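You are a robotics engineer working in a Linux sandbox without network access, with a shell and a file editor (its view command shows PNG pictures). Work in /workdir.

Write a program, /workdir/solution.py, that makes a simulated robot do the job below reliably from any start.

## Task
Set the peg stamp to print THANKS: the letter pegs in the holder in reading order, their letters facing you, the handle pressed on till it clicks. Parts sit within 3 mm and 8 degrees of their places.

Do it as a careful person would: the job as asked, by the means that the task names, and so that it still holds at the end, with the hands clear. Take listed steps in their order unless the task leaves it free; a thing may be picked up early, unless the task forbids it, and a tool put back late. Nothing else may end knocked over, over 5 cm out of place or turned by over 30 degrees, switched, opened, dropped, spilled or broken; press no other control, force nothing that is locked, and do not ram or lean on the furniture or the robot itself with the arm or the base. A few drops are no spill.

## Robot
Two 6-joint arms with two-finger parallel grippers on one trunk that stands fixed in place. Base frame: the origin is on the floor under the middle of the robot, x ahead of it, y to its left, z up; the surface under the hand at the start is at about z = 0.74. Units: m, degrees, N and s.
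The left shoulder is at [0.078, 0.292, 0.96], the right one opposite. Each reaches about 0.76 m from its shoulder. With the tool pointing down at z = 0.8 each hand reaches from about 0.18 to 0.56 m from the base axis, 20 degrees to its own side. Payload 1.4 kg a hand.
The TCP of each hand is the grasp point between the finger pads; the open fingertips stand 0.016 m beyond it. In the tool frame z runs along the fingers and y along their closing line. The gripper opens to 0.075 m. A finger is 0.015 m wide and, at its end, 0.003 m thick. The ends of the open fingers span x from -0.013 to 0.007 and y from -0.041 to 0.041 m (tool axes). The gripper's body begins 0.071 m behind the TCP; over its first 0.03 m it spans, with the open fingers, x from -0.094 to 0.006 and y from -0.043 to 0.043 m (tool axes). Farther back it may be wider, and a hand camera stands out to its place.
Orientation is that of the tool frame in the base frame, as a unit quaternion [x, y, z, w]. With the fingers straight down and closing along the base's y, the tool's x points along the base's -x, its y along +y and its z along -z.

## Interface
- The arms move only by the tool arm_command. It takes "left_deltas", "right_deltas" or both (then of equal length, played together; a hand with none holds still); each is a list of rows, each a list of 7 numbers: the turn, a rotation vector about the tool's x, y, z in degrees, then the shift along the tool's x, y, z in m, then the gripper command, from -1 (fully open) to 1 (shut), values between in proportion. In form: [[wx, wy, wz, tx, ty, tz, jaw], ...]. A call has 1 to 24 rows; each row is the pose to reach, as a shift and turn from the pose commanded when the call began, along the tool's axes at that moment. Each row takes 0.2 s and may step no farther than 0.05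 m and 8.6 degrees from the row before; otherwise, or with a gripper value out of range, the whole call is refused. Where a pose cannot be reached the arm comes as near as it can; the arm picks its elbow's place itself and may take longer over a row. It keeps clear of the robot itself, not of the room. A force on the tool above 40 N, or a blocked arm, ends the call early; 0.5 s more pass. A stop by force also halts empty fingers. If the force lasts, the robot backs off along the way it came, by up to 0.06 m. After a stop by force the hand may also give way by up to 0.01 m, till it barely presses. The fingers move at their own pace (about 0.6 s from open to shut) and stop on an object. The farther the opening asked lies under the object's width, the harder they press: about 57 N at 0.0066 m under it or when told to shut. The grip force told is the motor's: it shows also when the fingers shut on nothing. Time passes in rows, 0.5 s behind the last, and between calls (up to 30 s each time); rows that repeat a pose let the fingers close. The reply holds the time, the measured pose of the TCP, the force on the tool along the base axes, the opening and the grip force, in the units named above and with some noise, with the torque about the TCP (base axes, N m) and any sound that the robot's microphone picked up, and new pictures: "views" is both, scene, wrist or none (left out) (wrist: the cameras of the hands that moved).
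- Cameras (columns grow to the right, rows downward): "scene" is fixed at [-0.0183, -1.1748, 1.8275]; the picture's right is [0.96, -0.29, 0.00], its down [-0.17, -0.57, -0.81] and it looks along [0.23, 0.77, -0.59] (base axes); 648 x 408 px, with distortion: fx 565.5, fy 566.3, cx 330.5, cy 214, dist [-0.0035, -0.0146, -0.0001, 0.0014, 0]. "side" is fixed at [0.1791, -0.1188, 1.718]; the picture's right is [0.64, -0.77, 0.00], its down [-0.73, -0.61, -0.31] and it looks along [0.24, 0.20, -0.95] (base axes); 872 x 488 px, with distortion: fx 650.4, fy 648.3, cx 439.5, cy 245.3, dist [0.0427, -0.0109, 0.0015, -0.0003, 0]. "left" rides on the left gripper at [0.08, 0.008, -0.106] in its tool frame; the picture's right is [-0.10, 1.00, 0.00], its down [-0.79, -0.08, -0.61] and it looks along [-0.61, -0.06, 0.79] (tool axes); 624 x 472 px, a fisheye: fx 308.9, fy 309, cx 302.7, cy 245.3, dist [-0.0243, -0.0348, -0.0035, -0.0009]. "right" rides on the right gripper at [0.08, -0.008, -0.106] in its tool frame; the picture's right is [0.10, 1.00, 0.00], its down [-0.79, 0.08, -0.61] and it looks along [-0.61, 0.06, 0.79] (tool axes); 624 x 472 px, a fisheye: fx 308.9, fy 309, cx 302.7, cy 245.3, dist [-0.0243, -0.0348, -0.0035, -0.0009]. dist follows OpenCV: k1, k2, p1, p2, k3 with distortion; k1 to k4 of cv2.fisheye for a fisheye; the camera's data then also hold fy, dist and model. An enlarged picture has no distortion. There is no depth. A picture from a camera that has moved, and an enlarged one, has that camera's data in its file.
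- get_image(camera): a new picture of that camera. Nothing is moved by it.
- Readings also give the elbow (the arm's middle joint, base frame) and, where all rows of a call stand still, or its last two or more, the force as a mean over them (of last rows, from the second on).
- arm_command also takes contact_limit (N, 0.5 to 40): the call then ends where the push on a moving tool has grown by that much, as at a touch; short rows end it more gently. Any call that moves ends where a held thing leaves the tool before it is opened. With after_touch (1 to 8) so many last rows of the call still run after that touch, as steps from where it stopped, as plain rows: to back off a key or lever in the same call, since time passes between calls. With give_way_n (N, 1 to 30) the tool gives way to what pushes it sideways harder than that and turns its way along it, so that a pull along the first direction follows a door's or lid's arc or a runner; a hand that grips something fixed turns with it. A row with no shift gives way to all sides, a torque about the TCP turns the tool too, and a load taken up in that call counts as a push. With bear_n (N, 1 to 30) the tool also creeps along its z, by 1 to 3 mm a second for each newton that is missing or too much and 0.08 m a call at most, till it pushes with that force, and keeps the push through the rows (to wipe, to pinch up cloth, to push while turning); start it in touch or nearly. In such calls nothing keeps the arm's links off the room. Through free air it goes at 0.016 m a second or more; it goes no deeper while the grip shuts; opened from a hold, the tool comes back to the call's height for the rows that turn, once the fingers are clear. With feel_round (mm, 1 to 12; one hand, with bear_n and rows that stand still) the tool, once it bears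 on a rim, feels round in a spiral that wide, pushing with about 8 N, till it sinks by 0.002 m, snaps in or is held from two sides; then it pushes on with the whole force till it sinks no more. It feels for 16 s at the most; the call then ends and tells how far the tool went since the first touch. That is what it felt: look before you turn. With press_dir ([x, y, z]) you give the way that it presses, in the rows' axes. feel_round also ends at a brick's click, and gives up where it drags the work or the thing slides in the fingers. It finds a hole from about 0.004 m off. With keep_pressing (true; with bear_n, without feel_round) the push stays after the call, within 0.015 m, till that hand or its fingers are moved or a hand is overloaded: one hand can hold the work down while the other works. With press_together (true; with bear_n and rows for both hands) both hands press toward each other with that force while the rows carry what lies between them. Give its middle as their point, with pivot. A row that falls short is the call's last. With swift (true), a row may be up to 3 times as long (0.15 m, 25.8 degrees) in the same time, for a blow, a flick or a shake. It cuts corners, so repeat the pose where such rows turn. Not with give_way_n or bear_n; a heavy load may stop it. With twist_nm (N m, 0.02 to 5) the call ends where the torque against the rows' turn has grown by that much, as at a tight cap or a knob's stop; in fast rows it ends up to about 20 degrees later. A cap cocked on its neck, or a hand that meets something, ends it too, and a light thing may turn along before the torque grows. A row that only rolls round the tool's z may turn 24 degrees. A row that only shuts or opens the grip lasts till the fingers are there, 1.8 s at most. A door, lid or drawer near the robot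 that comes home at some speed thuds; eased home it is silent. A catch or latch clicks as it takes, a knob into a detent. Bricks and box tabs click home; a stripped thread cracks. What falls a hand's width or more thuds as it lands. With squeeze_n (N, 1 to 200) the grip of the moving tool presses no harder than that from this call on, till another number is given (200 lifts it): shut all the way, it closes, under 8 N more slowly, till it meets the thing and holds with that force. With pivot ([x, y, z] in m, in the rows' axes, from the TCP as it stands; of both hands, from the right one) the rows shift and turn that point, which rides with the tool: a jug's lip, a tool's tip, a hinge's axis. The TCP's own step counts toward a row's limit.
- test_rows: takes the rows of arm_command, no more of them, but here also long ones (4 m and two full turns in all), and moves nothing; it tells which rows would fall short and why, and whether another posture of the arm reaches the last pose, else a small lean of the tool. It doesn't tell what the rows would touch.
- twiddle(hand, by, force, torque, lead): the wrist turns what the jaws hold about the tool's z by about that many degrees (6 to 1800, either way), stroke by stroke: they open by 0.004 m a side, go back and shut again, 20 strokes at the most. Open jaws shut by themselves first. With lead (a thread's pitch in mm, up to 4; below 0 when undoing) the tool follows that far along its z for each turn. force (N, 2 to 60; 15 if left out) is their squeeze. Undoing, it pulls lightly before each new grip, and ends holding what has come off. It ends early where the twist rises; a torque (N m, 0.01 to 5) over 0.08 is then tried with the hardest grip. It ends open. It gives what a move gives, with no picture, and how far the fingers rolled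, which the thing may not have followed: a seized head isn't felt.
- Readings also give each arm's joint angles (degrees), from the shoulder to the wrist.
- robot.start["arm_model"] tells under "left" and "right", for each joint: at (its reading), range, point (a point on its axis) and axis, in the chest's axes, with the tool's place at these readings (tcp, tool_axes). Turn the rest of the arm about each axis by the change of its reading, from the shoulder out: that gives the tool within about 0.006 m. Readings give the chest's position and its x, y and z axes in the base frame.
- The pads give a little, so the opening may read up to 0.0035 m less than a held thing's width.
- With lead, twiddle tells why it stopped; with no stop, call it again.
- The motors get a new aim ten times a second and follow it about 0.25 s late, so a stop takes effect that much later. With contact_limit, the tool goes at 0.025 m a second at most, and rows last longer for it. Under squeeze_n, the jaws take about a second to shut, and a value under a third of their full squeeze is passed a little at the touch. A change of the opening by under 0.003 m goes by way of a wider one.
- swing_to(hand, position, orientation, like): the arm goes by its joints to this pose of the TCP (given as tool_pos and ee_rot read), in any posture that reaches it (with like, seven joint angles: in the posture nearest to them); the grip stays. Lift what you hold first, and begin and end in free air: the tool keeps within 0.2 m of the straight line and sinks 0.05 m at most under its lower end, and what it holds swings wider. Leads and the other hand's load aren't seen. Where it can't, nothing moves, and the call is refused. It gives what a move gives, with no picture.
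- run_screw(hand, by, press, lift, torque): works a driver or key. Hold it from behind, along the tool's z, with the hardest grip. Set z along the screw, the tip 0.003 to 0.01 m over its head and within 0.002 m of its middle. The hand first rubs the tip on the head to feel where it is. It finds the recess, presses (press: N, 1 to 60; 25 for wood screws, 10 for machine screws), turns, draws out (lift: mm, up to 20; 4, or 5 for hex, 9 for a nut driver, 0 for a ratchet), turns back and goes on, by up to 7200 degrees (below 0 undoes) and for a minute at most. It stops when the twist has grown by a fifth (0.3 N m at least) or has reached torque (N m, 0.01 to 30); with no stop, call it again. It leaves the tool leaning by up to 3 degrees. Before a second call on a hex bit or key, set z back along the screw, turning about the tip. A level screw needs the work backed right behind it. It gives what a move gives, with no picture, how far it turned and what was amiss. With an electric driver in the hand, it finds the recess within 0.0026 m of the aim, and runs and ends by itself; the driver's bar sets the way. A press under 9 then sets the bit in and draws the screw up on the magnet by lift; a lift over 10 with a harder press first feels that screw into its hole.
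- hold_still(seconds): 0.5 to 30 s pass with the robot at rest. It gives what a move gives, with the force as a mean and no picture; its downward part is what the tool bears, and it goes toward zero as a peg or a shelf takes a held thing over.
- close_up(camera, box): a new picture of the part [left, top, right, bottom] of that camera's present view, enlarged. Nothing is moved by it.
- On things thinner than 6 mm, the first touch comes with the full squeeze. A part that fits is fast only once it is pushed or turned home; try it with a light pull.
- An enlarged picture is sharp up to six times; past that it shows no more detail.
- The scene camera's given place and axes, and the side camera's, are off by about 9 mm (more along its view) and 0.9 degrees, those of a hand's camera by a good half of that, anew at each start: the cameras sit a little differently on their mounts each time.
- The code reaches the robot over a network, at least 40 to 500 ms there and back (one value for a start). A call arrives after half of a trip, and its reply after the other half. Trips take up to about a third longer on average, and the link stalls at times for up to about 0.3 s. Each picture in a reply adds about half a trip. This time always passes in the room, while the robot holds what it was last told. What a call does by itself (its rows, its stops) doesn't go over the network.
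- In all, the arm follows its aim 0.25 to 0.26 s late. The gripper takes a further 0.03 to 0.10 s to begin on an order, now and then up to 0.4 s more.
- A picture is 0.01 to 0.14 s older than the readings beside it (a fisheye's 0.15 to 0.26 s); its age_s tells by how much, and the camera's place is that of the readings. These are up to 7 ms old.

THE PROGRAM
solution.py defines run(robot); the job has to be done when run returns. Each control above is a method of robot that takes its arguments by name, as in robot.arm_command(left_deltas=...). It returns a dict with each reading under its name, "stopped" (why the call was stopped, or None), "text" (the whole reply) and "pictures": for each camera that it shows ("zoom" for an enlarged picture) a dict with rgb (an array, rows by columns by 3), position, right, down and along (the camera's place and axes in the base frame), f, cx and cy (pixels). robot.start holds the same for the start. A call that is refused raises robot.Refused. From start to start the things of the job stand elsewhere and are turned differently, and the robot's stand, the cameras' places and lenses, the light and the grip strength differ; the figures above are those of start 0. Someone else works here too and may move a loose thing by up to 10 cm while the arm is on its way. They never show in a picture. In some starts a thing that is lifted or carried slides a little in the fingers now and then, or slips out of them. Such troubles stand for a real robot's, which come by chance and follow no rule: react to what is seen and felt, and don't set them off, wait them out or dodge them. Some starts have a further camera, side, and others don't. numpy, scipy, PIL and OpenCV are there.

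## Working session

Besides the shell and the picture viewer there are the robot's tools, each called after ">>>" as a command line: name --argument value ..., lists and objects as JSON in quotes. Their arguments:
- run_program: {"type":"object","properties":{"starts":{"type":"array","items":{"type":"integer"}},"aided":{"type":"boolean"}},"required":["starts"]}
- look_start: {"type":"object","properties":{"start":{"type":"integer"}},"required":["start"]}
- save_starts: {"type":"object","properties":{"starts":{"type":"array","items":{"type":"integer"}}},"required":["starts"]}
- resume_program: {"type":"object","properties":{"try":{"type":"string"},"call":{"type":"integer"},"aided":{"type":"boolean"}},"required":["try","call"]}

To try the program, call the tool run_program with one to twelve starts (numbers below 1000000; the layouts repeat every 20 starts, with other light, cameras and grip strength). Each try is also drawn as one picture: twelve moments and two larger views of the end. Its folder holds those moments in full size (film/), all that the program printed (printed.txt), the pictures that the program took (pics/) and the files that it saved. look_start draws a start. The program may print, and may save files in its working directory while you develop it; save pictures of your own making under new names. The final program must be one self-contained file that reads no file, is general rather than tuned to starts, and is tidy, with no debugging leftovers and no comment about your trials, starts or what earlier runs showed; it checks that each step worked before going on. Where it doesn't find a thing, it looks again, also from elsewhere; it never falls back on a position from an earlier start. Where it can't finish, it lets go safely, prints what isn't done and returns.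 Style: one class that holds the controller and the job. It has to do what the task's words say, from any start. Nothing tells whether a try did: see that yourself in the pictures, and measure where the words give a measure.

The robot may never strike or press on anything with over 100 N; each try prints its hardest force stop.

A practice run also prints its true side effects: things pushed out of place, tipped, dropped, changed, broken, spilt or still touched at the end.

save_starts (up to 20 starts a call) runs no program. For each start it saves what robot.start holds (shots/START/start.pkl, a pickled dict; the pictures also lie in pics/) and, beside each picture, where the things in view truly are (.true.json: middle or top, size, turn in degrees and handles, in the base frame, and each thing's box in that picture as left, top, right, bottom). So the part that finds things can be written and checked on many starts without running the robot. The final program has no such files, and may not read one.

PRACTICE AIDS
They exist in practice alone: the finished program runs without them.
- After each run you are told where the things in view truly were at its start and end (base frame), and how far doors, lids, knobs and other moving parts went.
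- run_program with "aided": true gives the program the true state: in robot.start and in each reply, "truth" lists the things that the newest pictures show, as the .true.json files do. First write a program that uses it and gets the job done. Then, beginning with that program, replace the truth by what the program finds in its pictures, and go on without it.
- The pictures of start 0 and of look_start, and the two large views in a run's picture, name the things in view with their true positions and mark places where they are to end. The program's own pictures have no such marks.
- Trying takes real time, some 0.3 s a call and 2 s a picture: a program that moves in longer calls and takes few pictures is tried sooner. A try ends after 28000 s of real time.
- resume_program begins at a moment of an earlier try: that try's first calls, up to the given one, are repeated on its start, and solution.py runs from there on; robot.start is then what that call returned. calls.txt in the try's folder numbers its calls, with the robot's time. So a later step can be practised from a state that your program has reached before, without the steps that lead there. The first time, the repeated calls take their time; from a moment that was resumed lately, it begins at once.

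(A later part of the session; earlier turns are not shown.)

View /workdir/v/m.png

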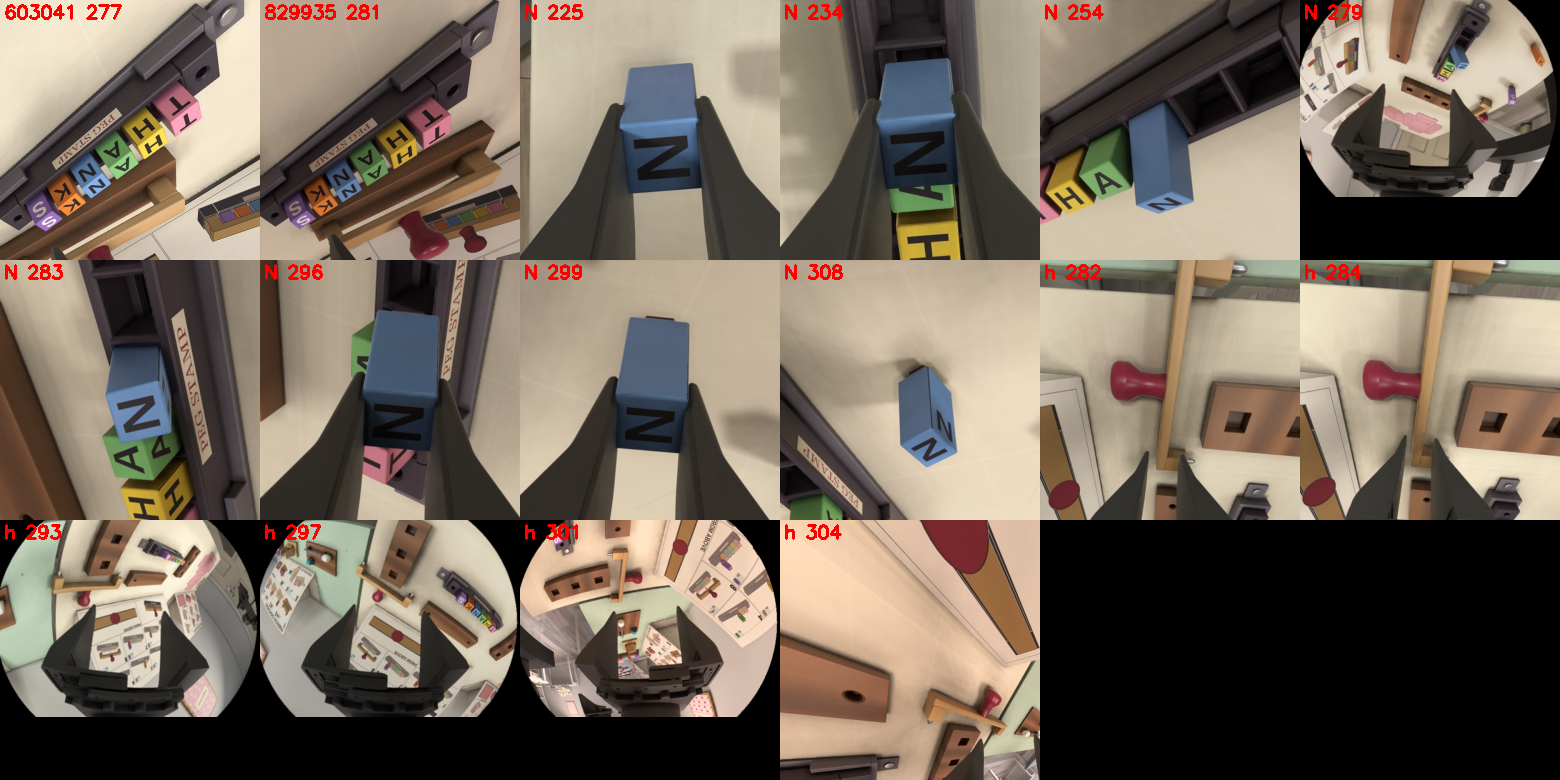

